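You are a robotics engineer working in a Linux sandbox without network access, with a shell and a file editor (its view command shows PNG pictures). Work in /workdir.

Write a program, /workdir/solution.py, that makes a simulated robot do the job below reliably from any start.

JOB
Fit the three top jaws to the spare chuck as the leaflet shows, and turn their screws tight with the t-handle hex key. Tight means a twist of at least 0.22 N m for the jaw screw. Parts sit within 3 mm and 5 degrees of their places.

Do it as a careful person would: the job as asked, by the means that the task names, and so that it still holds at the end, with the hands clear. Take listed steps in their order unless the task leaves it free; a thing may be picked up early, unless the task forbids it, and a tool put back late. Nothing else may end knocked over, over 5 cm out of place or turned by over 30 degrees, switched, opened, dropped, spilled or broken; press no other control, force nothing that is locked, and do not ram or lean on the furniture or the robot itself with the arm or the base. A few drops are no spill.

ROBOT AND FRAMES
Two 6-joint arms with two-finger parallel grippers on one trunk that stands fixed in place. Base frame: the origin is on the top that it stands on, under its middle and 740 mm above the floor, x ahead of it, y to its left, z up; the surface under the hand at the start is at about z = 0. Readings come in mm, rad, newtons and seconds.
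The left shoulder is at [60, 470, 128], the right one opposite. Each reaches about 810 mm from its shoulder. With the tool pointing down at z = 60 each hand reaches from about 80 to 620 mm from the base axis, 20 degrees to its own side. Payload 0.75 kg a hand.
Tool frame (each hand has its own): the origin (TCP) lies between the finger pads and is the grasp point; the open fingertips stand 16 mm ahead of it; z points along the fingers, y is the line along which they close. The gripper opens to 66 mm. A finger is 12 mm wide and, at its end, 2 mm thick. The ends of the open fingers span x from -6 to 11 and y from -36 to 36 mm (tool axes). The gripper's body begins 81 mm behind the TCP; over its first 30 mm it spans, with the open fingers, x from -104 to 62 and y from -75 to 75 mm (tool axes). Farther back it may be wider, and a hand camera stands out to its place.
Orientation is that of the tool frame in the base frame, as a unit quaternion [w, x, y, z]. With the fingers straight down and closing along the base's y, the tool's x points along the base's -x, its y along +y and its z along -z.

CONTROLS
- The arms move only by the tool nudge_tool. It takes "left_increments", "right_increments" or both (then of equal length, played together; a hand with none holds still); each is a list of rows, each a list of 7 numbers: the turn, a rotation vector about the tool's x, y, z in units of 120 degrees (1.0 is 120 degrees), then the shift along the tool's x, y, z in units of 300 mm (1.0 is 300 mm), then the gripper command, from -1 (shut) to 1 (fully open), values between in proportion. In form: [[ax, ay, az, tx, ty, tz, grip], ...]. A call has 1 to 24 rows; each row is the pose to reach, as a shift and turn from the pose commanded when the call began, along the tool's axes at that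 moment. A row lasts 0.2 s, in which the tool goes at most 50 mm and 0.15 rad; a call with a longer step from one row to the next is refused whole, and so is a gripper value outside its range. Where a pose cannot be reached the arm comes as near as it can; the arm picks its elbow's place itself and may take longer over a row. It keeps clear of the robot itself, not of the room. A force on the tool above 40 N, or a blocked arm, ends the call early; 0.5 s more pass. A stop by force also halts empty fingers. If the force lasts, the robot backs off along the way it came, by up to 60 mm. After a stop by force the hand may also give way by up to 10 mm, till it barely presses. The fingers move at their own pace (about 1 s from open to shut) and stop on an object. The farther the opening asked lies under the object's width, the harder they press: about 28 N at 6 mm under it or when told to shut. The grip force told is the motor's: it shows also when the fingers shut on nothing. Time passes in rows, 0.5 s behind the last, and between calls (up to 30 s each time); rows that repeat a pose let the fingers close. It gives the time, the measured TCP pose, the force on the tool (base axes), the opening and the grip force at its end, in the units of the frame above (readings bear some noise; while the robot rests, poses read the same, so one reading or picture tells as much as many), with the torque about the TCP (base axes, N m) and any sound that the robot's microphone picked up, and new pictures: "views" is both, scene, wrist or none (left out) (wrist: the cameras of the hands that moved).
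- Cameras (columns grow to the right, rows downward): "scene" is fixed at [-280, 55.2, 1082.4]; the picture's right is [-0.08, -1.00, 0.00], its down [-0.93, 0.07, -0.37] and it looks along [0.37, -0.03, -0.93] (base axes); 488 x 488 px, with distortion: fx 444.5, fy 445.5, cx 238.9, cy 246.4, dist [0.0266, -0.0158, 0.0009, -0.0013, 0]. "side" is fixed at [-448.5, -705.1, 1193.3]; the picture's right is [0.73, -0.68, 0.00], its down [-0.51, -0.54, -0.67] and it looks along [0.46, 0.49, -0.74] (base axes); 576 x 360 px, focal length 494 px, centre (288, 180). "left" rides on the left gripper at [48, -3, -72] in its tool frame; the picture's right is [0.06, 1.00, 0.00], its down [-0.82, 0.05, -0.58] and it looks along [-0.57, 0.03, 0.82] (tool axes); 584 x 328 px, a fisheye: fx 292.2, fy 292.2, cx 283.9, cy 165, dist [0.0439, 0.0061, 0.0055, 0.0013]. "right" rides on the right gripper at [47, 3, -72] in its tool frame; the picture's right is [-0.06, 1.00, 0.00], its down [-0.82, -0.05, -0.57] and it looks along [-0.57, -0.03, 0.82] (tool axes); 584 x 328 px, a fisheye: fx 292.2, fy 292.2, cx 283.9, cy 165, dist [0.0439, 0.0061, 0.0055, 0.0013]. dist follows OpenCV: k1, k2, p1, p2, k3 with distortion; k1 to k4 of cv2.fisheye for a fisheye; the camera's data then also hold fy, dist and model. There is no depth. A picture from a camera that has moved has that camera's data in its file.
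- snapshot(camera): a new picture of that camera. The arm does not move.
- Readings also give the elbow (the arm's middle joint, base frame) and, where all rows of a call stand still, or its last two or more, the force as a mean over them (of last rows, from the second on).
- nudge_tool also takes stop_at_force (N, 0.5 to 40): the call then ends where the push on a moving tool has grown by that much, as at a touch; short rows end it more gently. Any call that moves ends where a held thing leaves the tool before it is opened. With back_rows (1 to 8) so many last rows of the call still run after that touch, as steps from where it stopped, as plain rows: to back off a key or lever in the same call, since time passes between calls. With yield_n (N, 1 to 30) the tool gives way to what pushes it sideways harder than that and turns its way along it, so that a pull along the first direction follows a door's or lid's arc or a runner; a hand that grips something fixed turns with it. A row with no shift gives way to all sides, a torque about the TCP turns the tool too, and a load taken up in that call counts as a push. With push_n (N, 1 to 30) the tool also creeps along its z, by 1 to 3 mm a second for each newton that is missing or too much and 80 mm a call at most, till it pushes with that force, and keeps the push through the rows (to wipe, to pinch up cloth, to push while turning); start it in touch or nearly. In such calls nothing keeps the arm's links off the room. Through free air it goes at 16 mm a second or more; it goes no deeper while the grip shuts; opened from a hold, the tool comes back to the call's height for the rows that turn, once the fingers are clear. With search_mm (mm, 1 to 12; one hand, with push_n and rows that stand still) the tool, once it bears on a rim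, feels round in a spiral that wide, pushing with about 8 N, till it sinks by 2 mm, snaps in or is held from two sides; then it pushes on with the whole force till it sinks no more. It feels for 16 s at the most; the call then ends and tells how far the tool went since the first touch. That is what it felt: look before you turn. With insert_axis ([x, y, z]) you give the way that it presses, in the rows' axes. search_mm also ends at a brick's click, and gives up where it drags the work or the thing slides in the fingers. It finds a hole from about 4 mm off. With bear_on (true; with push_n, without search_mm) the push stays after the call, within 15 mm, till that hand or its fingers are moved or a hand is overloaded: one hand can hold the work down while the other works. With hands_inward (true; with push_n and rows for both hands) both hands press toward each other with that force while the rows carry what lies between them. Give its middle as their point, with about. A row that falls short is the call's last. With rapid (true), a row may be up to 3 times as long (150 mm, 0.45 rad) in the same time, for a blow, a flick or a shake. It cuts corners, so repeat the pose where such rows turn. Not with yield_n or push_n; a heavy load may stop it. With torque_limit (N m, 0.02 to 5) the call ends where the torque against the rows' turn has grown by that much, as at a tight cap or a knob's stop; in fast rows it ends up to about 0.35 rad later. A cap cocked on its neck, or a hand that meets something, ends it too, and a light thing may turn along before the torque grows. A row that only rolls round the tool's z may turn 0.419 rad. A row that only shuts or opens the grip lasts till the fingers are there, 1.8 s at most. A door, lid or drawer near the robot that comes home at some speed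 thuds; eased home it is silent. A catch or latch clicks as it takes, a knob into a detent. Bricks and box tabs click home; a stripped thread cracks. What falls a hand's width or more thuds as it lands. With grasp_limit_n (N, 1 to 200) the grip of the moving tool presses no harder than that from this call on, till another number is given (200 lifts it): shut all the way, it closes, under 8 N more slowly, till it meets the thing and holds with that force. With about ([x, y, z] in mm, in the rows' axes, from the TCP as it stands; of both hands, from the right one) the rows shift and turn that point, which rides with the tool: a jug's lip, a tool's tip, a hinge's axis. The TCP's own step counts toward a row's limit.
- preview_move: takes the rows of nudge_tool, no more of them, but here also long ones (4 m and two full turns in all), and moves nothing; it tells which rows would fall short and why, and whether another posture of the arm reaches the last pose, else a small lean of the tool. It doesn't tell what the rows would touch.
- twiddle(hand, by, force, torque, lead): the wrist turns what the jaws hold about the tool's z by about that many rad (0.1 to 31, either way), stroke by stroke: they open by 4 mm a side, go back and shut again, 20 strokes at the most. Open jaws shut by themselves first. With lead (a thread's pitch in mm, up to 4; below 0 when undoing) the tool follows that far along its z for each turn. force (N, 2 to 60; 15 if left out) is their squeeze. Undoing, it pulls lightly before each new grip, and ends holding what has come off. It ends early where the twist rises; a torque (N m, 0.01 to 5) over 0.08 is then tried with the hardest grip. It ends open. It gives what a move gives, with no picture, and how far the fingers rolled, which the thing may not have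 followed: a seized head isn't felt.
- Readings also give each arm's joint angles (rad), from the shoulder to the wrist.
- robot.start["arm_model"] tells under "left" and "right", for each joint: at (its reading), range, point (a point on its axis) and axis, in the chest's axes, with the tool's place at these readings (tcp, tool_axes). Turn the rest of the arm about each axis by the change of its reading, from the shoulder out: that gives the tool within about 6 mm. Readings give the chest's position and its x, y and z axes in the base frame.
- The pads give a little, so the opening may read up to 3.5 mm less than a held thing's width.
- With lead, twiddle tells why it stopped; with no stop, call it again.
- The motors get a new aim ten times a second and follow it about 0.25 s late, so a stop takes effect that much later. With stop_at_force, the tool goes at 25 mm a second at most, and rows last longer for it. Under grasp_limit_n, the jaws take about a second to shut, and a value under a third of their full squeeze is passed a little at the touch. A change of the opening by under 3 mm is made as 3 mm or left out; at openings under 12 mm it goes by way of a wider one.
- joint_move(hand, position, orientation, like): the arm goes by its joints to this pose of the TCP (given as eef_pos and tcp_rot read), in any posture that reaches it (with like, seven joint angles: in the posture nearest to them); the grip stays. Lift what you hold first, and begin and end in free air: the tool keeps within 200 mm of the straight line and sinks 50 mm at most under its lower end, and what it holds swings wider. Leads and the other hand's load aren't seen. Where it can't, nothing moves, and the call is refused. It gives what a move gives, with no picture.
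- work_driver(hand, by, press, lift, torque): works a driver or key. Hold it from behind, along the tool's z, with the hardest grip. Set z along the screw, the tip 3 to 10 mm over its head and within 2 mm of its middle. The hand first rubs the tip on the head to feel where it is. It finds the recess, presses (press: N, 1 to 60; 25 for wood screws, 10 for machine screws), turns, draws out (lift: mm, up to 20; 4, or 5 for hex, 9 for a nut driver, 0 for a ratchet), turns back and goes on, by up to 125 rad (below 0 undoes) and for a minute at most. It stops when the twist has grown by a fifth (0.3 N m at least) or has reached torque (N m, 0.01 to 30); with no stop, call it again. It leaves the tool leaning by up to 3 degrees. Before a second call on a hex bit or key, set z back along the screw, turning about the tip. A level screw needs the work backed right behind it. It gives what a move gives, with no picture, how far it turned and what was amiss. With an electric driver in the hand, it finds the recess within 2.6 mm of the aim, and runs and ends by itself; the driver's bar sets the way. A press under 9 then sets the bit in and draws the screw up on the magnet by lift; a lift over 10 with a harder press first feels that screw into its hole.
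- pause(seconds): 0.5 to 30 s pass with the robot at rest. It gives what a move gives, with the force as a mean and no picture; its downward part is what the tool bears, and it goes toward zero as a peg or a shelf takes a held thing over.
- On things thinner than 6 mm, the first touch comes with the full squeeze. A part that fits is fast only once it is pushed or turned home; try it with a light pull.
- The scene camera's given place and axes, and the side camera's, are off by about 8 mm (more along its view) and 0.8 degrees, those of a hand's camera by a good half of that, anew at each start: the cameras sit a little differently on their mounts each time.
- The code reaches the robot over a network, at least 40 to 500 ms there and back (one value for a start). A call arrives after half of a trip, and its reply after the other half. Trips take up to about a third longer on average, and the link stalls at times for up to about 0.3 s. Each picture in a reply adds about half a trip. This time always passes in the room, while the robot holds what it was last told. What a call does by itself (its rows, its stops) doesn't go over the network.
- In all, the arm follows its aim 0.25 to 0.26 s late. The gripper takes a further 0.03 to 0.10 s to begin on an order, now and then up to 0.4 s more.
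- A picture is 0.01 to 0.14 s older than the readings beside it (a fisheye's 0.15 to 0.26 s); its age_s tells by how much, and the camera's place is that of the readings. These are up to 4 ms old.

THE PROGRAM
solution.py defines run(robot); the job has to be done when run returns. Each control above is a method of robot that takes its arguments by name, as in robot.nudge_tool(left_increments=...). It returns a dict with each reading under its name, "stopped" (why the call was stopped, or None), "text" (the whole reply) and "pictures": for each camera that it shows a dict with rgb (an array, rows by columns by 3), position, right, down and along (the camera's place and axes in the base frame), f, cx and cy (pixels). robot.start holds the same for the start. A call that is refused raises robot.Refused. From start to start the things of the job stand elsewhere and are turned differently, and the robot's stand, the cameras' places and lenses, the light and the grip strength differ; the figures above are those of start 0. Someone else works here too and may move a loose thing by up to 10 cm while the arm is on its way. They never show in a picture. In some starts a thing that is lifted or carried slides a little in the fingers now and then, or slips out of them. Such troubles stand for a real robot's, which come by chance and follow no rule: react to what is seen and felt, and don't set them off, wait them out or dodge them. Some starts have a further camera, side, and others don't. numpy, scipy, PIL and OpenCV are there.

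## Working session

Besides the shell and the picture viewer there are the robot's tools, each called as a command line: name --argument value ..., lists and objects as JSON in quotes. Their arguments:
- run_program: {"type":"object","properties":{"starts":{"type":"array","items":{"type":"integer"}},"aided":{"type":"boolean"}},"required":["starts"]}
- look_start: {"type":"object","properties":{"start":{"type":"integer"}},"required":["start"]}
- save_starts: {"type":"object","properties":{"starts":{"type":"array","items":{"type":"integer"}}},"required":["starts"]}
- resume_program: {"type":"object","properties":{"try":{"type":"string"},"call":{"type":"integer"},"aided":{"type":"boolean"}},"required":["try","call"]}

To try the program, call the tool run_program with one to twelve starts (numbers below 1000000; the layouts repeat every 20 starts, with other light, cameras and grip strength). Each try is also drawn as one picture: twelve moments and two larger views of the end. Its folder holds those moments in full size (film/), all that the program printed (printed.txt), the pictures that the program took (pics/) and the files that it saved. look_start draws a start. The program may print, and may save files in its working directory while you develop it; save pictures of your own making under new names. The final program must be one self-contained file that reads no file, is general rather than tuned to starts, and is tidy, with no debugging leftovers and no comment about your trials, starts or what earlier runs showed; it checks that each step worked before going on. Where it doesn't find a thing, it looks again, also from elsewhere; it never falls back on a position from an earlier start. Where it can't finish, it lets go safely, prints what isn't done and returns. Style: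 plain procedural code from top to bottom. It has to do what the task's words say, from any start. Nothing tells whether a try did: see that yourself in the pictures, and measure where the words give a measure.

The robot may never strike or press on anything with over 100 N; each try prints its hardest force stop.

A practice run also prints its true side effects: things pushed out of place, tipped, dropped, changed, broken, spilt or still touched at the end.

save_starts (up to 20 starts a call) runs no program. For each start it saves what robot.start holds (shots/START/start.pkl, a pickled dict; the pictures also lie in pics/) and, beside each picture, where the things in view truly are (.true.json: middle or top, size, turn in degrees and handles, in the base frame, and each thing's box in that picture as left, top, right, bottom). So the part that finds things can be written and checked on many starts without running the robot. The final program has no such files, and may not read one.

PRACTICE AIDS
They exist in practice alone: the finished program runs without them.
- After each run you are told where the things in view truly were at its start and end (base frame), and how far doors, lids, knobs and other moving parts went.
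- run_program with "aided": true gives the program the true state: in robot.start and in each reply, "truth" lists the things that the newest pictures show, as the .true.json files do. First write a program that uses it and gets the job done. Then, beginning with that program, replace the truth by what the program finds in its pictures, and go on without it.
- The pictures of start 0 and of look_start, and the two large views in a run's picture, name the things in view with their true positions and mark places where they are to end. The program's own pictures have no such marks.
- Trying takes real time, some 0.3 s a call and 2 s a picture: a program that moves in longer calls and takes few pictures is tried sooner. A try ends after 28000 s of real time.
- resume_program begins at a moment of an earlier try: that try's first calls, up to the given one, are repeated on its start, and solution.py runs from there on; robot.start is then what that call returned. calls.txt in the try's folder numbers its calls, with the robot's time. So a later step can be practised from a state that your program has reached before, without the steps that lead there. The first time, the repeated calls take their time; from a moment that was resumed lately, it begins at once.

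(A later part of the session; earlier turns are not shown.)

run_program --starts '[8,0]' --aided true

```text
start 8: the program ran to its end; ended at 283 s after 190 calls; force stops 0; side effects: t nut is still touched; picture: runs/015_start8/film.png
truly, at the start (base frame, mm): t-nut middle [15.0, 172.0, 9.0], turned 12.0 degrees; top jaw middle [185.0, 137.0, 20.0], turned 33.0 degrees; t-nut middle [4.0, 232.0, 9.0], turned -18.0 degrees; top jaw middle [177.0, 238.0, 20.0], turned -30.0 degrees; t-nut middle [55.0, 306.0, 9.0], turned -3.0 degrees; top jaw middle [248.0, 365.0, 20.0], turned -26.0 degrees; jaw screw middle [50.0, -195.0, 21.0], turned -90.0 degrees; jaw screw middle [50.0, -240.0, 21.0], turned -90.0 degrees; jaw screw middle [50.0, -285.0, 21.0], turned -90.0 degrees; t-handle hex key middle [180.0, -250.0, 57.0], turned -90.0 degrees
truly, at the end (base frame, mm): t-nut middle [195.0, -60.0, 72.0], turned 120.0 degrees; top jaw middle [185.0, 137.0, 20.0], turned 33.0 degrees; t-nut middle [91.0, 0.0, 72.0], turned -180.0 degrees; top jaw middle [177.0, 238.0, 20.0], turned -30.0 degrees; t-nut middle [55.0, 307.0, 20.0], turned -3.0 degrees; top jaw middle [248.0, 365.0, 20.0], turned -26.0 degrees; jaw screw middle [50.0, -195.0, 21.0], turned -90.0 degrees; jaw screw middle [50.0, -240.0, 21.0], turned -90.0 degrees; jaw screw middle [50.0, -285.0, 21.0], turned -90.0 degrees; t-handle hex key middle [180.0, -250.0, 57.0], turned -90.0 degrees; leaflet middle [411.0, 35.0, 133.0], turned -82.0 degrees
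Traceback (most recent call last):
  File "solution.py", line 1108, in run
    main(Spy(robot))
    ~~~~^^^^^^^^^^^^
  File "solution.py", line 1136, in main
    fit_nut(robot, world, slot); checkpoint(f"nut{k}", world)
    ~~~~~~~^^^^^^^^^^^^^^^^^^^^
  File "solution.py", line 1007, in fit_nut
    raise Failed("nut")
<run_path>.Failed: nut

calls 190 time 283 cpu 12

start 0: the program ran to its end; ended at 335 s after 231 calls; force stops 0; side effects: t nut is still touched; picture: runs/015_start0/film.png
truly, at the start (base frame, mm): t-nut middle [34.0, 176.0, 9.0], turned -36.0 degrees; top jaw middle [206.0, 184.0, 20.0], turned -16.0 degrees; t-nut middle [174.0, 255.0, 9.0], turned -34.0 degrees; top jaw middle [112.0, 175.0, 20.0], turned 20.0 degrees; t-nut middle [177.0, 342.0, 9.0], turned -16.0 degrees; top jaw middle [243.0, 339.0, 20.0], turned -35.0 degrees; jaw screw middle [50.0, -195.0, 21.0], turned -90.0 degrees; jaw screw middle [50.0, -240.0, 21.0], turned -90.0 degrees; jaw screw middle [50.0, -285.0, 21.0], turned -90.0 degrees; t-handle hex key middle [180.0, -250.0, 57.0], turned -90.0 degrees; leaflet middle [463.0, -22.0, 133.0], turned -101.0 degrees
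truly, at the end (base frame, mm): top jaw middle [206.0, 184.0, 20.0], turned -16.0 degrees; t-nut middle [211.0, -89.0, 68.0], turned -67.0 degrees; top jaw middle [112.0, 175.0, 20.0], turned 20.0 degrees; t-nut middle [177.0, 342.0, 9.0], turned -16.0 degrees; top jaw middle [243.0, 339.0, 20.0], turned -35.0 degrees; jaw screw middle [50.0, -195.0, 21.0], turned -90.0 degrees; jaw screw middle [50.0, -240.0, 21.0], turned -90.0 degrees; jaw screw middle [50.0, -285.0, 21.0], turned -90.0 degrees; t-handle hex key middle [180.0, -250.0, 57.0], turned -90.0 degrees; leaflet middle [463.0, -22.0, 133.0], turned -101.0 degrees
Traceback (most recent call last):
  File "solution.py", line 1108, in run
    main(Spy(robot))
    ~~~~^^^^^^^^^^^^
  File "solution.py", line 1136, in main
    fit_nut(robot, world, slot); checkpoint(f"nut{k}", world)
    ~~~~~~~^^^^^^^^^^^^^^^^^^^^
  File "solution.py", line 1007, in fit_nut
    raise Failed("nut")
<run_path>.Failed: nut

calls 231 time 335 cpu 12
```

```bash
cd /workdir; cut -c1-200 runs/015_start8/dev.txt | head -90; echo; cut -c1-200 runs/015_start0/dev.txt | head -90
```

```text
[48 86s] chuck (159.9,0.8,79.0 yaw -59.4 lean 0.0) [ 0.2 -0.3  0.2 -0.8 -0.1  0.9] [-0.5 -0.2  0.6  2.1 -0.9  2.3]
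[48 86s] checkpoint cal
[56 86s] nut_grips [33, 38]
[77 116s] choose_grip ('(3.9,229.8,-1.0 yaw 162.0 lean 0.0)', 33, 0)
[91 139s] pick (True, 11.5, '(-4.6,-0.1,24.8 yaw -0.2 lean 147.6)')
[102 160s] corner [-6.6 -2.6 20.1] (-4.0,-0.0,25.3 yaw -0.3 lean 147.3) (160.3,1.8,79.6 yaw -179.2 lean 0.1)
[106 163s] corner [-3.8 -2.5  3.4] (-3.9,0.0,25.5 yaw -0.4 lean 147.0) (160.3,1.7,79.8 yaw -179.3 lean 0.2)
[106 163s]   settled [-3.8 -2.5  3.4]
[107 166s]   touch [ 1.  -1.8  1.8]
[108 169s]   drawn [ 2.7 -0.2  0.5]
[109 173s]   in [ 7.9 -0.3  0.4]
[110 176s]   home [13.6  0.1  0.4]
[112 178s]   seen [13.9 -0.   0.5] (-4.1,0.1,25.3 yaw -0.4 lean 146.6)
[116 188s] pushed [30.9 -0.2  1.6]
[119 190s] see_nut 0.7 [28.6 -0.2 -0.3] [61.5 56.6 37.2]
[120 193s] checkpoint nut0
[123 193s] nut_grips [27, 33, 38]
[124 193s] choose_grip ('(15.6,169.6,0.4 yaw 12.4 lean 0.0)', 27, 0)
[140 216s] pick (True, 11.5, '(-5.8,-0.1,24.5 yaw 0.1 lean 153.5)')
[147 227s] corner [-5.8 -2.2 21.6] (-5.9,-0.1,24.4 yaw 0.1 lean 153.9) (158.8,-0.5,79.3 yaw -59.4 lean 0.0)
[151 230s] corner [-3.9 -1.4  4.2] (-5.8,-0.1,24.5 yaw 0.1 lean 153.9) (158.7,-0.2,80.0 yaw -59.4 lean 0.1)
[151 230s]   settled [-3.9 -1.4  4.2]
[152 233s]   touch [ 3.5 -0.7  1. ]
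[153 235s]   drawn [ 3.1 -0.2  0.7]
[154 240s]   in [ 9.1 -0.3  0.7]
[155 242s]   home [14.6 -0.1  0.2]
[157 244s]   seen [15.2 -0.1  0.6] (-5.9,-0.0,24.6 yaw 0.1 lean 152.5)
[162 254s] pushed [29.9 -1.5  0.4]
[165 257s] see_nut 0.59 [29.2 -0.1  0.4] [91.4 84.9 57.4]
[166 259s] checkpoint nut1
[171 259s] nut_grips [20, 27, 33, 38, 10]
[172 259s] choose_grip ('(54.9,304.9,-1.8 yaw -2.7 lean 0.0)', 20, 0)
[188 283s] pick (True, 11.5, '(-9.2,-0.1,24.2 yaw -0.1 lean 160.9)')
[190 283s] Traceback (most recent call last):
  File "solution.py", line 1108, in run
    main(Spy(robot))
    ~~~~^^^^^^^^^^^^
  File "solution.py", line 1136, in main
    fit_nut(robot, world, slot); checkpoint(f"nut{k}", world)
    ~~~~~~~^^^^^^^^^^^^^^^^^^^^
  File "solution.py", line 1007, in fit_nut
    raise Failed("nut")
<run_path>.Failed: nut


[48 83s] chuck (160.2,-0.2,79.0 yaw -60.5 lean 0.0) [-0.7 -0.3 -0.1  0.4 -1.6  0.3] [ 0.4 -0.2  0.3 -1.3 -0.7 -2.1]
[48 83s] checkpoint cal
[56 83s] nut_grips [33, 38]
[75 112s] choose_grip ('(34.4,175.6,-1.1 yaw 143.6 lean 0.0)', 33, 0)
[89 134s] pick (True, 11.4, '(-4.4,0.1,25.6 yaw 0.1 lean 147.5)')
[100 154s] corner [-7.4 -2.4 18.4] (-3.6,0.1,26.3 yaw 0.2 lean 147.8) (160.0,0.7,79.4 yaw 179.6 lean 0.0)
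[104 157s] corner [-2.8 -2.4  3.4] (-3.9,0.1,26.0 yaw 0.1 lean 147.5) (160.1,0.7,79.5 yaw 179.7 lean 0.2)
[104 157s]   settled [-2.8 -2.4  3.4]
[105 159s]   touch [ 0.6 -1.2  3. ]
[106 162s]   drawn [ 2.3 -0.2  0.2]
[110 165s] corner [-5.1 -0.5 -0.2] (-3.8,0.2,26.1 yaw 0.2 lean 147.9) (159.8,0.7,79.5 yaw 179.6 lean 0.4)
[112 168s]   settled [-3.5 -0.4  2.8]
[113 170s]   touch [ 0.5 -0.9  2.7]
[114 172s]   drawn [ 2.5 -0.   0.3]
[118 175s] corner [-5.5 -0.8  0.5] (-3.7,0.2,26.2 yaw 0.2 lean 147.9) (159.9,0.6,79.6 yaw 179.7 lean 0.5)
[119 177s]   settled [-3.8 -1.3  4. ]
[120 179s]   touch [ 1.2 -2.2  3.2]
[121 182s]   drawn [ 3.2 -0.3  0.4]
[122 187s]   in [ 7.  -0.3  0.6]
[123 189s]   home [14.3 -0.9  0.8]
[125 190s]   seen [15.6 -0.8  1.6] (-4.7,0.1,25.6 yaw 0.1 lean 147.2)
[129 200s] pushed [30.8  0.   2. ]
[132 202s] see_nut 0.6 [29.1  0.1 -0.4] [74.  64.2 41.4]
[133 205s] checkpoint nut0
[136 205s] nut_grips [27, 33, 38]
[137 205s] choose_grip ('(177.3,253.0,-0.5 yaw 145.2 lean 0.0)', 27, 0)
[154 230s] pick (True, 11.4, '(-7.5,0.0,26.3 yaw -0.2 lean 152.1)')
[162 243s] corner [-8.8 -1.6 18.6] (-7.9,0.1,27.8 yaw -0.2 lean 158.1) (160.2,-0.2,79.0 yaw -60.5 lean 0.0)
[166 246s] corner [-1.5 -0.   3.4] (-7.7,0.1,28.1 yaw 0.1 lean 158.2) (160.6,-0.6,79.5 yaw -60.5 lean 0.2)
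[167 247s]   settled [-2.9 -1.5  3.2]
[168 249s]   touch [ 1.  -2.5  0.6]
[169 252s]   drawn [ 1.6  0.3 -0.3]
[173 255s] corner [-4.5  0.6  0.1] (-7.7,0.0,28.1 yaw 0.1 lean 158.2) (160.7,-0.7,79.6 yaw -60.4 lean 0.3)
[174 256s]   settled [-3.9 -1.5  3.2]
[175 258s]   touch [ 1.5 -1.6  0.4]
[176 261s]   drawn [ 2.2  0.  -0.2]
[180 263s] corner [-5.2  0.2  0.2] (-7.7,0.1,28.1 yaw 0.1 lean 158.5) (160.6,-0.6,79.7 yaw -60.4 lean 0.3)
[182 266s]   settled [-4.7 -2.1  3. ]
[183 268s]   touch [ 1.1 -2.7 -0.1]
[184 271s]   drawn [ 1.1 -2.4 -0.7]
[188 274s] corner [-5.5 -3.9 -1.9] (-7.7,0.0,28.2 yaw 0.1 lean 158.5) (160.9,-0.5,79.9 yaw -60.5 lean 0.3)
[194 280s]   settled [-3.4 -1.7  1.5]
[195 283s]   touch [ 0.6 -2.4 -0.5]
[196 285s]   drawn [ 0.9 -2.3 -2.1]
[200 288s] corner [-5.1 -1.6 -5.2] (-8.7,-0.1,27.8 yaw -0.5 lean 163.5) (160.9,-0.6,79.9 yaw -60.5 lean 0.4)
[205 294s]   settled [-3.9 -2.1  2. ]
[206 296s]   touch [ 1.6 -1.4  0.8]
[207 299s]   drawn [ 3.2  0.3 -0.1]
[208 303s]   in [ 8.8 -0.1 -0.1]
[209 306s]   home [15.5 -0.2 -0.5]
[211 307s]   seen [19.8  0.1  3.5] (-11.0,-0.1,25.0 yaw -0.6 lean 161.1)
[215 312s] corner [-7.6  0.5  1.4] (-10.0,0.1,25.8 yaw -0.8 lean 164.7) (160.8,-0.6,79.9 yaw -60.5 lean 0.5)
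[216 315s]   settled [-4.  -0.4  3.7]
[217 317s]   touch [ 1.8 -2.4  1.4]
[218 319s]   drawn [ 1.8 -2.2  1.3]
[222 322s] corner [-4.4 -2.3 -0.8] (-8.9,0.1,27.7 yaw -0.5 lean 163.8) (160.6,-0.7,79.8 yaw -60.5 lean 0.3)
[228 329s]   settled [-3.2 -1.   2.8]
[229 331s]   touch [ 1.5 -2.  -0.2]
[230 333s]   drawn [ 1.5 -1.9 -0.2]
[231 335s] Traceback (most recent call last):
  File "solution.py", line 1108, in run
    main(Spy(robot))
    ~~~~^^^^^^^^^^^^
  File "solution.py", line 1136, in main
    fit_nut(robot, world, slot); checkpoint(f"nut{k}", world)
    ~~~~~~~^^^^^^^^^^^^^^^^^^^^
  File "solution.py", line 1007, in fit_nut
    raise Failed("nut")
<run_path>.Failed: nut
```

```bash
cd /workdir && ls && wc -l src/* dev/* && cat build.sh && cat src/1_geometry.py src/2_models.py
```

```text
build.sh
dev
pics
runs
shots
solution.py
src
start0
v
   143 src/1_geometry.py
    72 src/2_models.py
   176 src/3_vision.py
   160 src/4_arms.py
   160 src/5_survey.py
   162 src/6_handling.py
   189 src/7_fitting.py
    78 dev/L0.py
    14 dev/e1.py
    29 dev/e2.py
    22 dev/e3.py
    37 dev/e4.py
    24 dev/e5.py
    34 dev/e6.py
    19 dev/f1.py
    19 dev/f2.py
    49 dev/f3.py
    23 dev/f4.py
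    18 dev/f5.py
    26 dev/fr.py
    23 dev/fr2.py
    20 dev/fr3.py
    14 dev/fr4.py
    14 dev/fr5.py
    61 dev/hook.py
    53 dev/joint.py
    16 dev/kin.py
    29 dev/leaf.py
     8 dev/lg.py
    62 dev/lib0.py
    40 dev/models0.py
    34 dev/models1.py
    15 dev/mont.py
    23 dev/off.py
    20 dev/r1.py
    25 dev/r2.py
    17 dev/r3.py
    15 dev/r4.py
    21 dev/r5.py
    15 dev/r6.py
    19 dev/s1.py
    17 dev/s2.py
    17 dev/show.py
    16 dev/t.py
    14 dev/tri.py
   279 dev/vis.py
    14 dev/zoom.py
  2355 total
#!/bin/bash
# usage: build.sh            -> final program
#        build.sh dev/xx.py  -> with hooks and that file
cd /workdir
cat src/[1-9]*.py > /tmp/sol.py
if [ -n "$1" ]; then cat dev/hook.py "$@" >> /tmp/sol.py; fi
python3 -m pyflakes /tmp/sol.py 2>/dev/null | grep -v redefinition | head
python3 -c "import ast;ast.parse(open('/tmp/sol.py').read())" && cp /tmp/sol.py solution.py
"""Fits the three top jaws to the chuck: T-nuts, jaws, screws, then the hex key.

Lengths are in mm and poses are 4 x 4 matrices. Things are found by laying edge models over the
pictures of the hand cameras.
"""
import cv2
import numpy as np
from scipy.optimize import least_squares
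from scipy.spatial import ConvexHull
from scipy.spatial.transform import Rotation


class Failed(Exception):
    """A step that could not be done."""


# ------------------------------------------------------------------ poses

def frame(R=np.eye(3), p=(0, 0, 0)):
    T = np.eye(4)
    T[:3, :3], T[:3, 3] = R, p
    return T


def shift(x=0, y=0, z=0):
    return frame(p=(x, y, z))


def turn(axis, degrees):
    c, s = np.cos(np.radians(degrees)), np.sin(np.radians(degrees))
    i, j = {"x": (1, 2), "y": (2, 0), "z": (0, 1)}[axis]
    T = np.eye(4)
    T[i, i], T[i, j], T[j, i], T[j, j] = c, -s, s, c
    return T


def inv(T):
    return frame(T[:3, :3].T, -T[:3, :3].T @ T[:3, 3])


def apply(T, points):
    return np.asarray(points, float) @ T[:3, :3].T + T[:3, 3]


def exp(v):
    """The pose of a rotation vector (rad) and a shift."""
    return frame(Rotation.from_rotvec(v[:3]).as_matrix(), v[3:])


def log(T):
    return np.r_[Rotation.from_matrix(T[:3, :3]).as_rotvec(), T[:3, 3]]


def unit(v):
    return v / (np.linalg.norm(v, axis=-1, keepdims=True) + 1e-12)


def yaw_of(T):
    return np.degrees(np.arctan2(T[1, 0], T[0, 0]))


def lean_of(T):
    return np.degrees(np.arccos(np.clip(T[2, 2], -1, 1)))


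def level(T):
    """The same place and heading, standing upright."""
    return shift(*T[:3, 3]) @ turn("z", yaw_of(T))


def apart(A, B):
    return np.linalg.norm(A[:2, 3] - B[:2, 3])


def down(tilt=0):
    """A tool that points down, with its camera toward +x and its body leaning that way by tilt degrees."""
    return turn("y", tilt) @ turn("x", 180)


# ------------------------------------------------------------------ shapes
# A shape is a list of convex solids (rows of bounding planes) and of edge samples (point, direction).

def hull(points):
    return np.unique(np.round(ConvexHull(np.array(points, float)).equations, 6), axis=0)


def prism(outline, z0, z1):
    return hull([(x, y, z) for x, y in outline for z in (z0, z1)])


def box(x0, x1, y0, y1, z0, z1):
    return prism([(x0, y0), (x1, y0), (x1, y1), (x0, y1)], z0, z1)


def drum(radius, z0, z1):
    return prism(ring(radius, 0, 20)[:, :2], z0, z1)


def line(a, b, count):
    a, b = np.array(a, float), np.array(b, float)
    s = (np.arange(count)[:, None] + 1) / (count + 1)
    return np.hstack([a + s * (b - a), np.tile(unit(b - a), (count, 1))])


def ring(radius, z, count, x=0, y=0, first=0, last=360):
    a = np.radians(first + (np.arange(count) + 0.5) * (last - first) / count)
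    c, s, o = np.cos(a), np.sin(a), np.zeros(count)
    return np.column_stack([x + radius * c, y + radius * s, o + z, -s, c, o])


def both_sides(edges):
    return edges + [e * [1, -1, 1, 1, -1, 1] for e in edges]


def shape(solids, edges):
    return {"solids": list(solids), "edges": np.vstack(edges)}


def placed(model, T):
    e = model["edges"]
    return shape([s @ inv(T) for s in model["solids"]], [np.hstack([apply(T, e[:, :3]), e[:, 3:] @ T[:3, :3].T])])


def joined(*models):
    return shape([s for m in models for s in m["solids"]], [m["edges"] for m in models])


def hidden(points, eye, solids, grow=-0.05):
    """Which points have one of the solids between them and the eye."""
    out = np.zeros(len(points), bool)
    for planes in solids:
        start = points @ planes[:, :3].T + planes[:, 3] - grow
        rate = (eye - points) @ planes[:, :3].T
        t = -start / np.where(np.abs(rate) < 1e-9, 1e-9, rate)
        out |= np.where(rate < 0, t, 0).max(1).clip(0) < np.where(rate > -1e-9, t, 1).min(1).clip(None, 1)
    return out


def gap(points, solids):
    """About the least distance between the points and the solids."""
    return min([(points @ s[:, :3].T + s[:, 3]).max(1).min() for s in solids], default=np.inf)


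def finger_shape(width):
    """The two fingers in the tool's frame."""
    h = width / 2
    tip = [(8.3, h - 0.1, 13.8), (-1.5, h - 0.1, 13.7), (8.3, h + 2, 13.8), (-1.5, h + 2, 13.7)]
    blade = tip + [(x, h + y, -40) for x in (19, -21.3) for y in (4, 25.2)]
    root = [(x, h + y, z) for x, z in ((20, -30), (29, -41), (29, -66), (-27, -66), (-21, -33)) for y in (3, 27)]
    edges = [line(tip[0], tip[1], 6), line(tip[2], (18.95, h + 25.24, -40), 40)[:30],
             line(tip[1], (-21.27, h + 5.37, -40), 40)[:36]]
    return shape([hull(np.array(p) * [1, side, 1]) for p in (blade, root) for side in (1, -1)], both_sides(edges))


def chuck_shape():
    """Origin: on the axis, level with the tops of the master jaws. One of them lies along +x."""
    w, neck, foot, inner, end, mouth = 15, 6.5, 9.2, 24.1, 53.8, 82.9
    face, lip, floor, bottom = -7.8, -7.3, -15.4, -21.8
    sector = [(20, 15.2), *ring(80.5, 0, 14, first=7.3, last=112.7)[:, :2], (3.2, 24.9)]
    solids = [box(inner, end, -w, w, bottom, 0), box(end, mouth, -w, w, bottom, floor),
              box(36.3, 43.8, -w, w, -1, 2.7), prism(sector, -60, face)]
    for side in (1, -1):
        solids += [box(end, mouth, side * neck, side * w, lip, 0), box(end, mouth, side * foot, side * w, floor, -7)]
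    edges = both_sides([
        line((inner, w, 0), (36.3, w, 0), 4), line((43.8, w, 0), (mouth, w, 0), 18),
        line((36.3, w, 2.7), (43.8, w, 2.7), 3), line((inner, w + 0.1, face), (77, w + 0.1, face), 22),
        line((end, neck, 0), (mouth, neck, 0), 14), line((mouth, neck, 0), (mouth, w, 0), 4),
        line((mouth, w, bottom), (mouth, w, 0), 9), line((mouth, neck, lip), (mouth, neck, 0), 3),
        line((mouth, foot, lip), (mouth, foot, floor), 3)])
    for x, y, z, count in ((inner, w, 0, 10), (end, neck, 0, 6), (mouth, w, bottom, 12), (mouth, foot, floor, 8),
                           (36.3, w, 2.7, 8), (43.8, w, 2.7, 8)):
        edges.append(line((x, -y, z), (x, y, z), count))
    edges += [ring(8.6, face, 24, 30, 51.96), ring(80.55, face, 40, first=13, last=107),
              ring(82.25, face - 2.3, 40, first=13, last=107), ring(23, face, 6, first=43, last=77)]
    chuck = joined(*[placed(shape(solids, edges), turn("z", a)) for a in (0, 120, 240)])
    return shape(chuck["solids"] + [drum(82, -80, -22)], [chuck["edges"]])


def nut_shape():
    """Origin: the middle of the underside."""
    half, foot, neck, shoulder, top = 15, 8.3, 5.75, 7, 18.3
    edges = [line((-half, y, z), (half, y, z), 14)
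             for y, z in ((neck, top), (neck, shoulder), (foot, shoulder), (foot, 0))]
    for x in (-half, half):
        edges += [line((x, neck, shoulder), (x, neck, top), 5), line((x, foot, 0), (x, foot, shoulder), 3),
                  line((x, neck, shoulder), (x, foot, shoulder), 1), line((x, 0, top), (x, neck, top), 4),
                  line((x, 0, 0), (x, foot, 0), 5)]
    solids = [box(-half, half, -foot, foot, 0, shoulder), box(-half, half, -neck, neck, 0, top)]
    return shape(solids, both_sides(edges) + [ring(4.72, top, 20)])


def jaw_shape():
    """Origin: the middle of the underside. The nose points to -x."""
    nose, corner, step, back, w, tip, low, high = -31.5, -21.6, -5.85, 31.5, 14.9, 4.9, 27.8, 39.8
    outline = [(nose, -tip), (corner, -w), (step, -w), (step, w), (corner, w), (nose, tip)]
    edges = [line(*e) for e in (
        ((nose, tip, high), (corner, w, high), 7), ((corner, w, high), (step, w, high), 8),
        ((step, 0, high), (step, w, high), 6), ((nose, 0, high), (nose, tip, high), 3),
        ((step, w, low), (back, w, low), 16), ((back, 0, low), (back, w, low), 7),
        ((step, 0, low), (step, w, low), 5), ((step, w, low), (step, w, high), 4),
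        ((back, w, 0), (back, w, low), 8), ((corner, w, 0), (corner, w, high), 8),
        ((nose, tip, 0), (nose, tip, high), 8), ((-9, w, 0), (back, w, 0), 8),
        ((nose, tip, 0), (corner, w, 0), 4), ((nose, 0, 0), (nose, tip, 0), 2), ((back, 6.5, 0), (back, w, 0), 3),
        ((-17.9, w, 3.3), (-9, w, 3.3), 4), ((back, 0, 3.3), (back, 6.5, 3.3), 3))]
    solids = [prism(outline, 0, high), box(step - 1, back, -w, w, 0, low)]
    return shape(solids, both_sides(edges) + [ring(9.2, low, 24, 15.1)])


CHUCK, NUT, JAW = chuck_shape(), nut_shape(), jaw_shape()
CHUCK_HEIGHT = 79.0
MOUTH = 82.9
NUT_SEAT = shift(68.8, 0, -15.4) @ turn("z", 180)
JAW_SEAT = shift(53.6, 0, 0)
```

```bash
cd /workdir && cat src/3_vision.py src/4_arms.py
```

```text
# ------------------------------------------------------------------ pictures
# A view is a hand camera's picture together with the arm's state when it was taken.

def project(view, P):
    """Pixels of points that are given in the fisheye camera's frame."""
    k = view["dist"]
    r = np.hypot(P[..., 0], P[..., 1]) + 1e-9
    a = np.arctan2(r, P[..., 2])
    b = a * a
    s = a * (1 + b * (k[0] + b * (k[1] + b * (k[2] + b * k[3])))) / r
    return np.stack([view["f"] * P[..., 0] * s + view["cx"], view["fy"] * P[..., 1] * s + view["cy"]], -1)


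def rays(view, pixels):
    """Unit rays through the pixels, in the camera's frame."""
    K = np.array([[view["f"], 0, view["cx"]], [0, view["fy"], view["cy"]], [0, 0, 1.0]])
    xy = cv2.fisheye.undistortPoints(np.asarray(pixels, float).reshape(-1, 1, 2), K, np.asarray(view["dist"], float))
    return unit(np.column_stack([xy.reshape(-1, 2), np.ones(len(xy))]))


def sample(image, pixels):
    xy = np.asarray(pixels, np.float32)
    out = cv2.remap(image, xy.reshape(len(xy), -1, 2), None, cv2.INTER_LINEAR, borderMode=cv2.BORDER_REPLICATE)
    return out.reshape(xy.shape[:-1] + image.shape[2:])


def in_sight(view, P):
    """Which points of the camera's frame show in the picture, clear of the fingers and what they hold."""
    rows, columns = view["rgb"].shape[:2]
    uv = project(view, P)
    ok = (P[:, 2] > 5) & (uv > 3).all(1) & (uv < [columns - 4, rows - 4]).all(1)
    ok[ok] = ~hidden(P[ok], np.zeros(3), view["blocked"], 0.6)
    return ok


def behind(view, things):
    """The view, with what lies behind these (model, pose) pairs left out."""
    solids = [s @ inv(inv(view["camera"]) @ T) for model, T in things for s in model["solids"]]
    return dict(view, blocked=view["blocked"] + solids)


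def visible_edges(view, model, T):
    """Index, pixel and normal of the edge samples that show. T: the model in the camera's frame."""
    e = model["edges"]
    P = apply(T, e[:, :3])
    uv = project(view, P)
    along = project(view, P + 0.2 * e[:, 3:] @ T[:3, :3].T) - uv
    i = np.flatnonzero(in_sight(view, P) & (np.linalg.norm(along, axis=1) * P[:, 2] > 0.05 * view["f"]))
    i = i[~hidden(e[i, :3], inv(T)[:3, 3], model["solids"])]
    return i, uv[i], unit(along[i]) @ [[0, 1], [-1, 0]]


def find_steps(view, uv, normal, reach):
    """The offset along each normal to the likeliest step in colour, and how clear that step is."""
    s = np.arange(-np.ceil(reach) - 1, np.ceil(reach) + 1.1, 0.5)
    tangent = normal @ [[0, 1], [-1, 0]]
    grid = (uv[:, None, None] + s[None, :, None, None] * normal[:, None, None]
            + np.arange(-2, 3)[None, None, :, None] * tangent[:, None, None])
    profile = sample(view["smooth"], grid).mean(2)
    slope = np.linalg.norm(profile[:, 2:] - profile[:, :-2], axis=2)
    left, mid, right = slope[:, :-2], slope[:, 1:-1], slope[:, 2:]
    clear = np.clip(mid / (7 + 0.07 * np.linalg.norm(profile[:, 2:-2], axis=2)), 0, 4)
    score = np.where((mid >= left) & (mid > right), np.sqrt(clear), 0) * np.exp(-(s[2:-2] / reach) ** 2)
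    r, k = np.arange(len(uv)), score.argmax(1)
    bend = np.minimum(left[r, k] - 2 * mid[r, k] + right[r, k], -1e-6)
    offset = s[2:-2][k] + 0.25 * np.clip((left[r, k] - right[r, k]) / bend, -1, 1)
    return offset, np.where(score[r, k] > 0, np.clip(clear[r, k] - 0.25, 0, 1), 0)


def crowded(uv, normal):
    """Which samples have another edge running close beside them."""
    d = uv[None] - uv[:, None]
    across = np.abs((d * normal[:, None]).sum(2))
    near = ((d * d).sum(2) < 36) & (across > 0.7) & (across < 3)
    return (near & (np.abs(normal @ normal.T) > 0.9)).any(1)


def fit(view, model, T, prior, spread, reaches=(5, 4, 3, 2, 2)):
    """Draws the model's edges onto the picture's. Poses are in the camera's frame.

    spread: how far the model may lie from the prior, in degrees and mm of its own axes.
    Gives the pose, the share of the visible edges that were found, and the pose's information matrix.
    """
    pull = np.diag(1 / np.r_[np.radians(spread[:3]), spread[3:]] ** 2)
    nudges = [exp(d) for d in np.eye(6) * 1e-4]
    for reach in reaches:
        i, uv, normal = visible_edges(view, model, T)
        if len(i) < 12:
            return T, 0.0, pull
        offset, clear = find_steps(view, uv, normal, reach)
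        weight = clear * np.where(crowded(uv, normal), 0.2, 1)
        target, P = uv + offset[:, None] * normal, model["edges"][i, :3]
        for _ in range(3):
            now = project(view, apply(T, P))
            error = ((target - now) * normal).sum(1)
            J = np.column_stack([((project(view, apply(T @ d, P)) - now) * normal).sum(1) / 1e-4 for d in nudges])
            w = weight / (1 + (error / (0.3 * reach)) ** 2) ** 2
            H = J.T @ (w[:, None] * J) + pull
            T = T @ exp(np.linalg.solve(H, J.T @ (w * error) + pull @ log(inv(T) @ prior)))
    return T, float(np.sum(np.minimum(2 * clear, 1) * (np.abs(error) < 1.0)) / (len(i) + 5)), H


def edge_maps(image, border):
    """How clear an edge is at each pixel, for eight directions of its normal."""
    image = cv2.GaussianBlur(image, (0, 0), 0.8)
    gx, gy = cv2.Sobel(image, -1, 1, 0, scale=0.125), cv2.Sobel(image, -1, 0, 1, scale=0.125)
    floor = 4 + 0.03 * np.linalg.norm(image, axis=2)
    xx, xy, yy = (gx * gx).sum(2), (gx * gy).sum(2), (gy * gy).sum(2)
    total = xx + yy + 1e-6
    maps = []
    for a in np.arange(8) * np.pi / 8:
        c, s = np.cos(a), np.sin(a)
        part = ((xx * c * c + 2 * xy * c * s + yy * s * s) / total) ** 3
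        maps.append(cv2.GaussianBlur((part * total / (total + floor ** 2)).astype(np.float32), (0, 0), 1.0))
    return np.pad(maps, ((0, 0), (border, border), (border, border)))


def direction_index(normal):
    return np.round(np.arctan2(normal[:, 1], normal[:, 0]) * 8 / np.pi).astype(int) % 8


def slide(view, model, poses, pixels):
    """Of the poses, each slid over the picture by up to so many pixels, the ones that lie best on edges."""
    if "maps" not in view:
        view["maps"] = edge_maps(view["smooth"], 64)
    found = []
    for T in poses:
        i, uv, normal = visible_edges(view, model, T)
        if len(i) < 12:
            continue
        total = sum(view["maps"][d, v - pixels:v + pixels + 1, u - pixels:u + pixels + 1]
                    for d, (u, v) in zip(direction_index(normal), np.round(uv).astype(int) + 64)) / (len(i) + 10)
        v, u = np.unravel_index(total.argmax(), total.shape)
        a, b = rays(view, [uv.mean(0), uv.mean(0) + [u - pixels, v - pixels]])
        distance = np.linalg.norm(apply(T, model["edges"][i, :3]).mean(0))
        found.append((total[v, u], frame(p=(b - a) * distance) @ T))
    return [T for _, T in sorted(found, key=lambda item: -item[0])[:2]]


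def locate(view, model, guess, spread, pixels=0, variants=(np.eye(4),)):
    """Finds a model near a guess of its pose in the base frame. Gives what fit gives, in the base frame."""
    prior = inv(view["camera"]) @ guess
    starts = [prior @ V for V in variants]
    if pixels:
        starts = slide(view, model, starts, pixels)
    fits = [fit(view, model, T, prior @ turn("z", yaw_of(inv(prior) @ T) if spread[2] > 45 else 0), spread)
            for T in starts or [prior]]
    T, share, H = max(fits, key=lambda item: item[1])
    return view["camera"] @ T, share, H


def find_rings(view, z, radius, count, cell=1.0):
    """The places on the level z that look most like a circle of this radius."""
    eye = view["camera"][:3, 3]
    reach = 1.5 * (eye[2] - z)
    cell = max(cell, reach / 300)
    x, y = np.meshgrid(np.arange(-reach, reach, cell) + eye[0], np.arange(-reach, reach, cell) + eye[1])
    P = apply(inv(view["camera"]), np.stack([x, y, np.full_like(x, z)], -1))
    coarse = P[::3, ::3]
    seen = in_sight(view, coarse.reshape(-1, 3)).reshape(coarse.shape[:2]).astype(np.uint8)
    seen = cv2.resize(cv2.erode(seen, np.ones((3, 3))), x.shape[::-1], interpolation=cv2.INTER_NEAREST)
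    border = int(radius / cell) + 2
    maps = edge_maps(sample(view["smooth"], project(view, P)), border) * np.pad(seen, border)
    points = ring(radius / cell, 0, 32)[:, :2]
    total = sum(maps[d, v:v + len(x), u:u + len(x)]
                for d, (u, v) in zip(direction_index(points), np.round(points).astype(int) + border)) / 32
    total = total.astype(np.float32)
    peaks = np.argwhere((total == cv2.dilate(total, np.ones((2 * border + 1,) * 2))) & (total > 0.1))
    return [np.array([x[v, u], y[v, u], z]) for v, u in sorted(peaks, key=lambda p: -total[p[0], p[1]])[:count]]


def colours(view, T, points):
    """The colours at points of a thing whose pose is T."""
    return sample(view["smooth"], project(view, apply(inv(view["camera"]) @ T, points))) + 1


# ------------------------------------------------------------------ arms
# The joints sag and stick, so each is commanded beyond its goal by a lead. Their readings are off by
# constant offsets, which are found from pictures of the chuck.

SHOULDER = {"left": np.array([60.0, 470, 128]), "right": np.array([60.0, -470, 128])}
UPPER_ARM, FOREARM, HAND = np.hypot(300, 59.55), 300.0, 199.8
CRANK = np.degrees(np.arctan2(59.55, 300))
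JOINT_LOW = np.array([-170, -100, CRANK + 12, -170, 15, -170])
JOINT_HIGH = np.array([170, 67, 172, 170, 122, 170])
ARMS = {}


def forward(hand, q):
    """The tool's pose at these joint angles (degrees)."""
    return (shift(*SHOULDER[hand]) @ turn("z", q[0]) @ turn("y", q[1]) @ shift(59.55, 0, 300) @ turn("y", q[2])
            @ shift(z=FOREARM) @ turn("z", q[3]) @ turn("y", q[4]) @ turn("z", q[5]) @ shift(z=HAND))


def joints(hand, T):
    w = T[:3, 3] - T[:3, 2] * HAND - SHOULDER[hand]
    bend = np.arccos(np.clip((w @ w - UPPER_ARM ** 2 - FOREARM ** 2) / (2 * UPPER_ARM * FOREARM), -1, 1))
    pitch = (np.arctan2(np.hypot(w[0], w[1]), w[2])
             - np.arctan2(FOREARM * np.sin(bend), UPPER_ARM + FOREARM * np.cos(bend)))
    q = np.degrees([np.arctan2(w[1], w[0]), pitch, bend]) + [0, -CRANK, CRANK]
    M = (turn("z", q[0]) @ turn("y", q[1] + q[2])).T @ T
    wrist = [np.arctan2(M[1, 2], M[0, 2]), np.arccos(np.clip(M[2, 2], -1, 1)), np.arctan2(M[2, 1], -M[2, 0])]
    return np.r_[q, np.degrees(wrist)]


def reachable(hand, T):
    q = joints(hand, T) - ARMS[hand]["offset"]
    return bool((q > JOINT_LOW).all() and (q < JOINT_HIGH).all())


def pose(hand):
    """Where the tool truly is."""
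    return forward(hand, ARMS[hand]["q"] + ARMS[hand]["offset"])


def note(reply):
    for hand, arm in ARMS.items():
        w, *xyz = reply[hand + "_tcp_rot"]
        arm["q"] = joints(hand, frame(Rotation.from_quat([*xyz, w]).as_matrix(), reply[hand + "_eef_pos"]))
        arm["width"] = reply[hand + "_width"]
    return reply


def start_arms(robot):
    for hand in SHOULDER:
        ARMS[hand] = {"offset": np.zeros(6), "bias": np.zeros(6), "side": np.zeros(6), "opening": 66.0,
                      "mount": None, "load": None, "sure": False}
    note(robot.start)
    for hand, arm in ARMS.items():
        arm["aim"] = forward(hand, arm["q"])


def lead(q, side):
    """How far a command has to lie from the joints' angles to move each to the given side (-1 to 1)."""
    upper, fore, roll, bend = np.radians([q[1] + CRANK, q[1] + q[2], q[3], q[4]])
    out = UPPER_ARM * np.sin(upper) + FOREARM * np.sin(fore)
    sag = np.array([0, 0.0034 * (72 - out), -0.33, 0.4 * np.sin(fore) * np.sin(bend) * np.sin(roll),
                    -0.3 * (np.cos(fore) * np.sin(bend) + np.sin(fore) * np.cos(bend) * np.cos(roll)), 0])
    return sag + side * np.array([0.13, 0.38 + 0.0014 * out, 0.32, 0.14, 0.19, 0.15])


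def row(hand, T):
    v = log(inv(ARMS[hand]["aim"]) @ T)
    return [float(x) for x in (*v[:3] / np.radians(120), *v[3:] / 300, ARMS[hand]["opening"] / 33 - 1)]


def send(robot, hand, aims, **options):
    """Plays commanded poses, with rows put in between where a step is long."""
    arm, steps = ARMS[hand], [ARMS[hand]["aim"]]
    for T in aims:
        last = steps[-1]
        v = log(inv(last) @ T)
        count = int(max(np.linalg.norm(v[:3]) / 0.14, np.linalg.norm(v[3:]) / 45)) + 1
        steps += [last @ exp(v * (k + 1) / count) for k in range(count)]
    for k in range(1, len(steps), 24):
        part = steps[k:k + 24]
        reply = note(robot.nudge_tool(**{hand + "_increments": [row(hand, T) for T in part]}, **options))
        arm["aim"] = part[-1]
        if reply["stopped"] or "push_n" in options or "out of reach" in reply["text"]:
            arm["sure"] = False
            arm["aim"] = forward(hand, arm["q"])
            break
    return reply


def renew_aim(robot, hand):
    """Rows count from the commanded pose, which is known only roughly after a stop or a push. This sets it anew."""
    arm = ARMS[hand]
    aim = forward(hand, arm["q"] + lead(arm["q"], 0))
    x, y, z, w = Rotation.from_matrix(aim[:3, :3]).as_quat()
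    try:
        note(robot.joint_move(hand=hand, position=aim[:3, 3].tolist(), orientation=[float(v) for v in (w, x, y, z)]))
    except robot.Refused:
        return
    arm.update(aim=aim, sure=True, bias=np.zeros(6), side=np.zeros(6))


def follow(robot, hand, path, free=True, **options):
    """Leads the arm through true joint angles. In free air it learns from how far it ends off."""
    arm, aims = ARMS[hand], []
    last = arm["q"]
    for q in np.array(path) - arm["offset"]:
        arm["side"] = np.clip(arm["side"] + np.clip((q - last) / 0.08, -2, 2), -1, 1)
        if not aims:
            aims.append(forward(hand, last + arm["bias"] + lead(last, arm["side"])))
        aims.append(forward(hand, q + arm["bias"] + lead(q, arm["side"])))
        last = q
    reply = send(robot, hand, aims, **options)
    if free and not reply["stopped"]:
        arm["bias"] += 0.35 * np.clip(last - arm["q"], -2, 2)
    return reply


def swing(robot, hand, T):
    """A long move through free air, straight in the joints."""
    a, b = joints(hand, pose(hand)), joints(hand, T)
    count = int(np.max(np.abs(b - a) / [4, 4, 4, 6, 6, 7])) + 2
    return follow(robot, hand, [a + (b - a) * s for s in np.r_[np.arange(1, count) / (count - 0.5), 1]])


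def glide(robot, hand, T, step=8.0, **options):
    """A straight move of so many mm a row."""
    start = pose(hand)
    v = log(inv(start) @ T)
    count = int(max(np.linalg.norm(v[3:]), np.linalg.norm(v[:3]) * 200) / step) + 1
    return follow(robot, hand, [joints(hand, start @ exp(v * (k + 1) / count)) for k in range(count)], **options)


def settle(robot, hand, T, tolerance=1.0, point=(0, 0, 14), tries=6):
    """Glides again and again till a point of the tool is near enough to where the pose T puts it."""
    for _ in range(tries):
        miss = apply(pose(hand), point) - apply(T, point)
        if np.linalg.norm(miss) < tolerance and np.linalg.norm(log(inv(pose(hand)) @ T)[:3]) < 0.02:
            return True
        glide(robot, hand, T)
    return np.linalg.norm(apply(pose(hand), point) - apply(T, point)) < tolerance


def set_fingers(robot, hand, opening):
    ARMS[hand]["opening"] = float(opening)
    send(robot, hand, [ARMS[hand]["aim"]] * 2)
    return ARMS[hand]["width"]


def look(robot, hand):
    arm = ARMS[hand]
    note(robot.pause(seconds=0.5))
    view = dict(robot.snapshot(camera=hand)["pictures"][hand], hand=hand, q=arm["q"], width=arm["width"], blocked=[])
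    view["smooth"] = cv2.GaussianBlur(view["rgb"].astype(np.float32), (0, 0), 0.6)
    if arm["mount"] is not None:
        view["tool"] = pose(hand)
        view["camera"] = view["tool"] @ arm["mount"]
        view["blocked"] = placed(finger_shape(arm["width"]), inv(arm["mount"]))["solids"]
    return view
```

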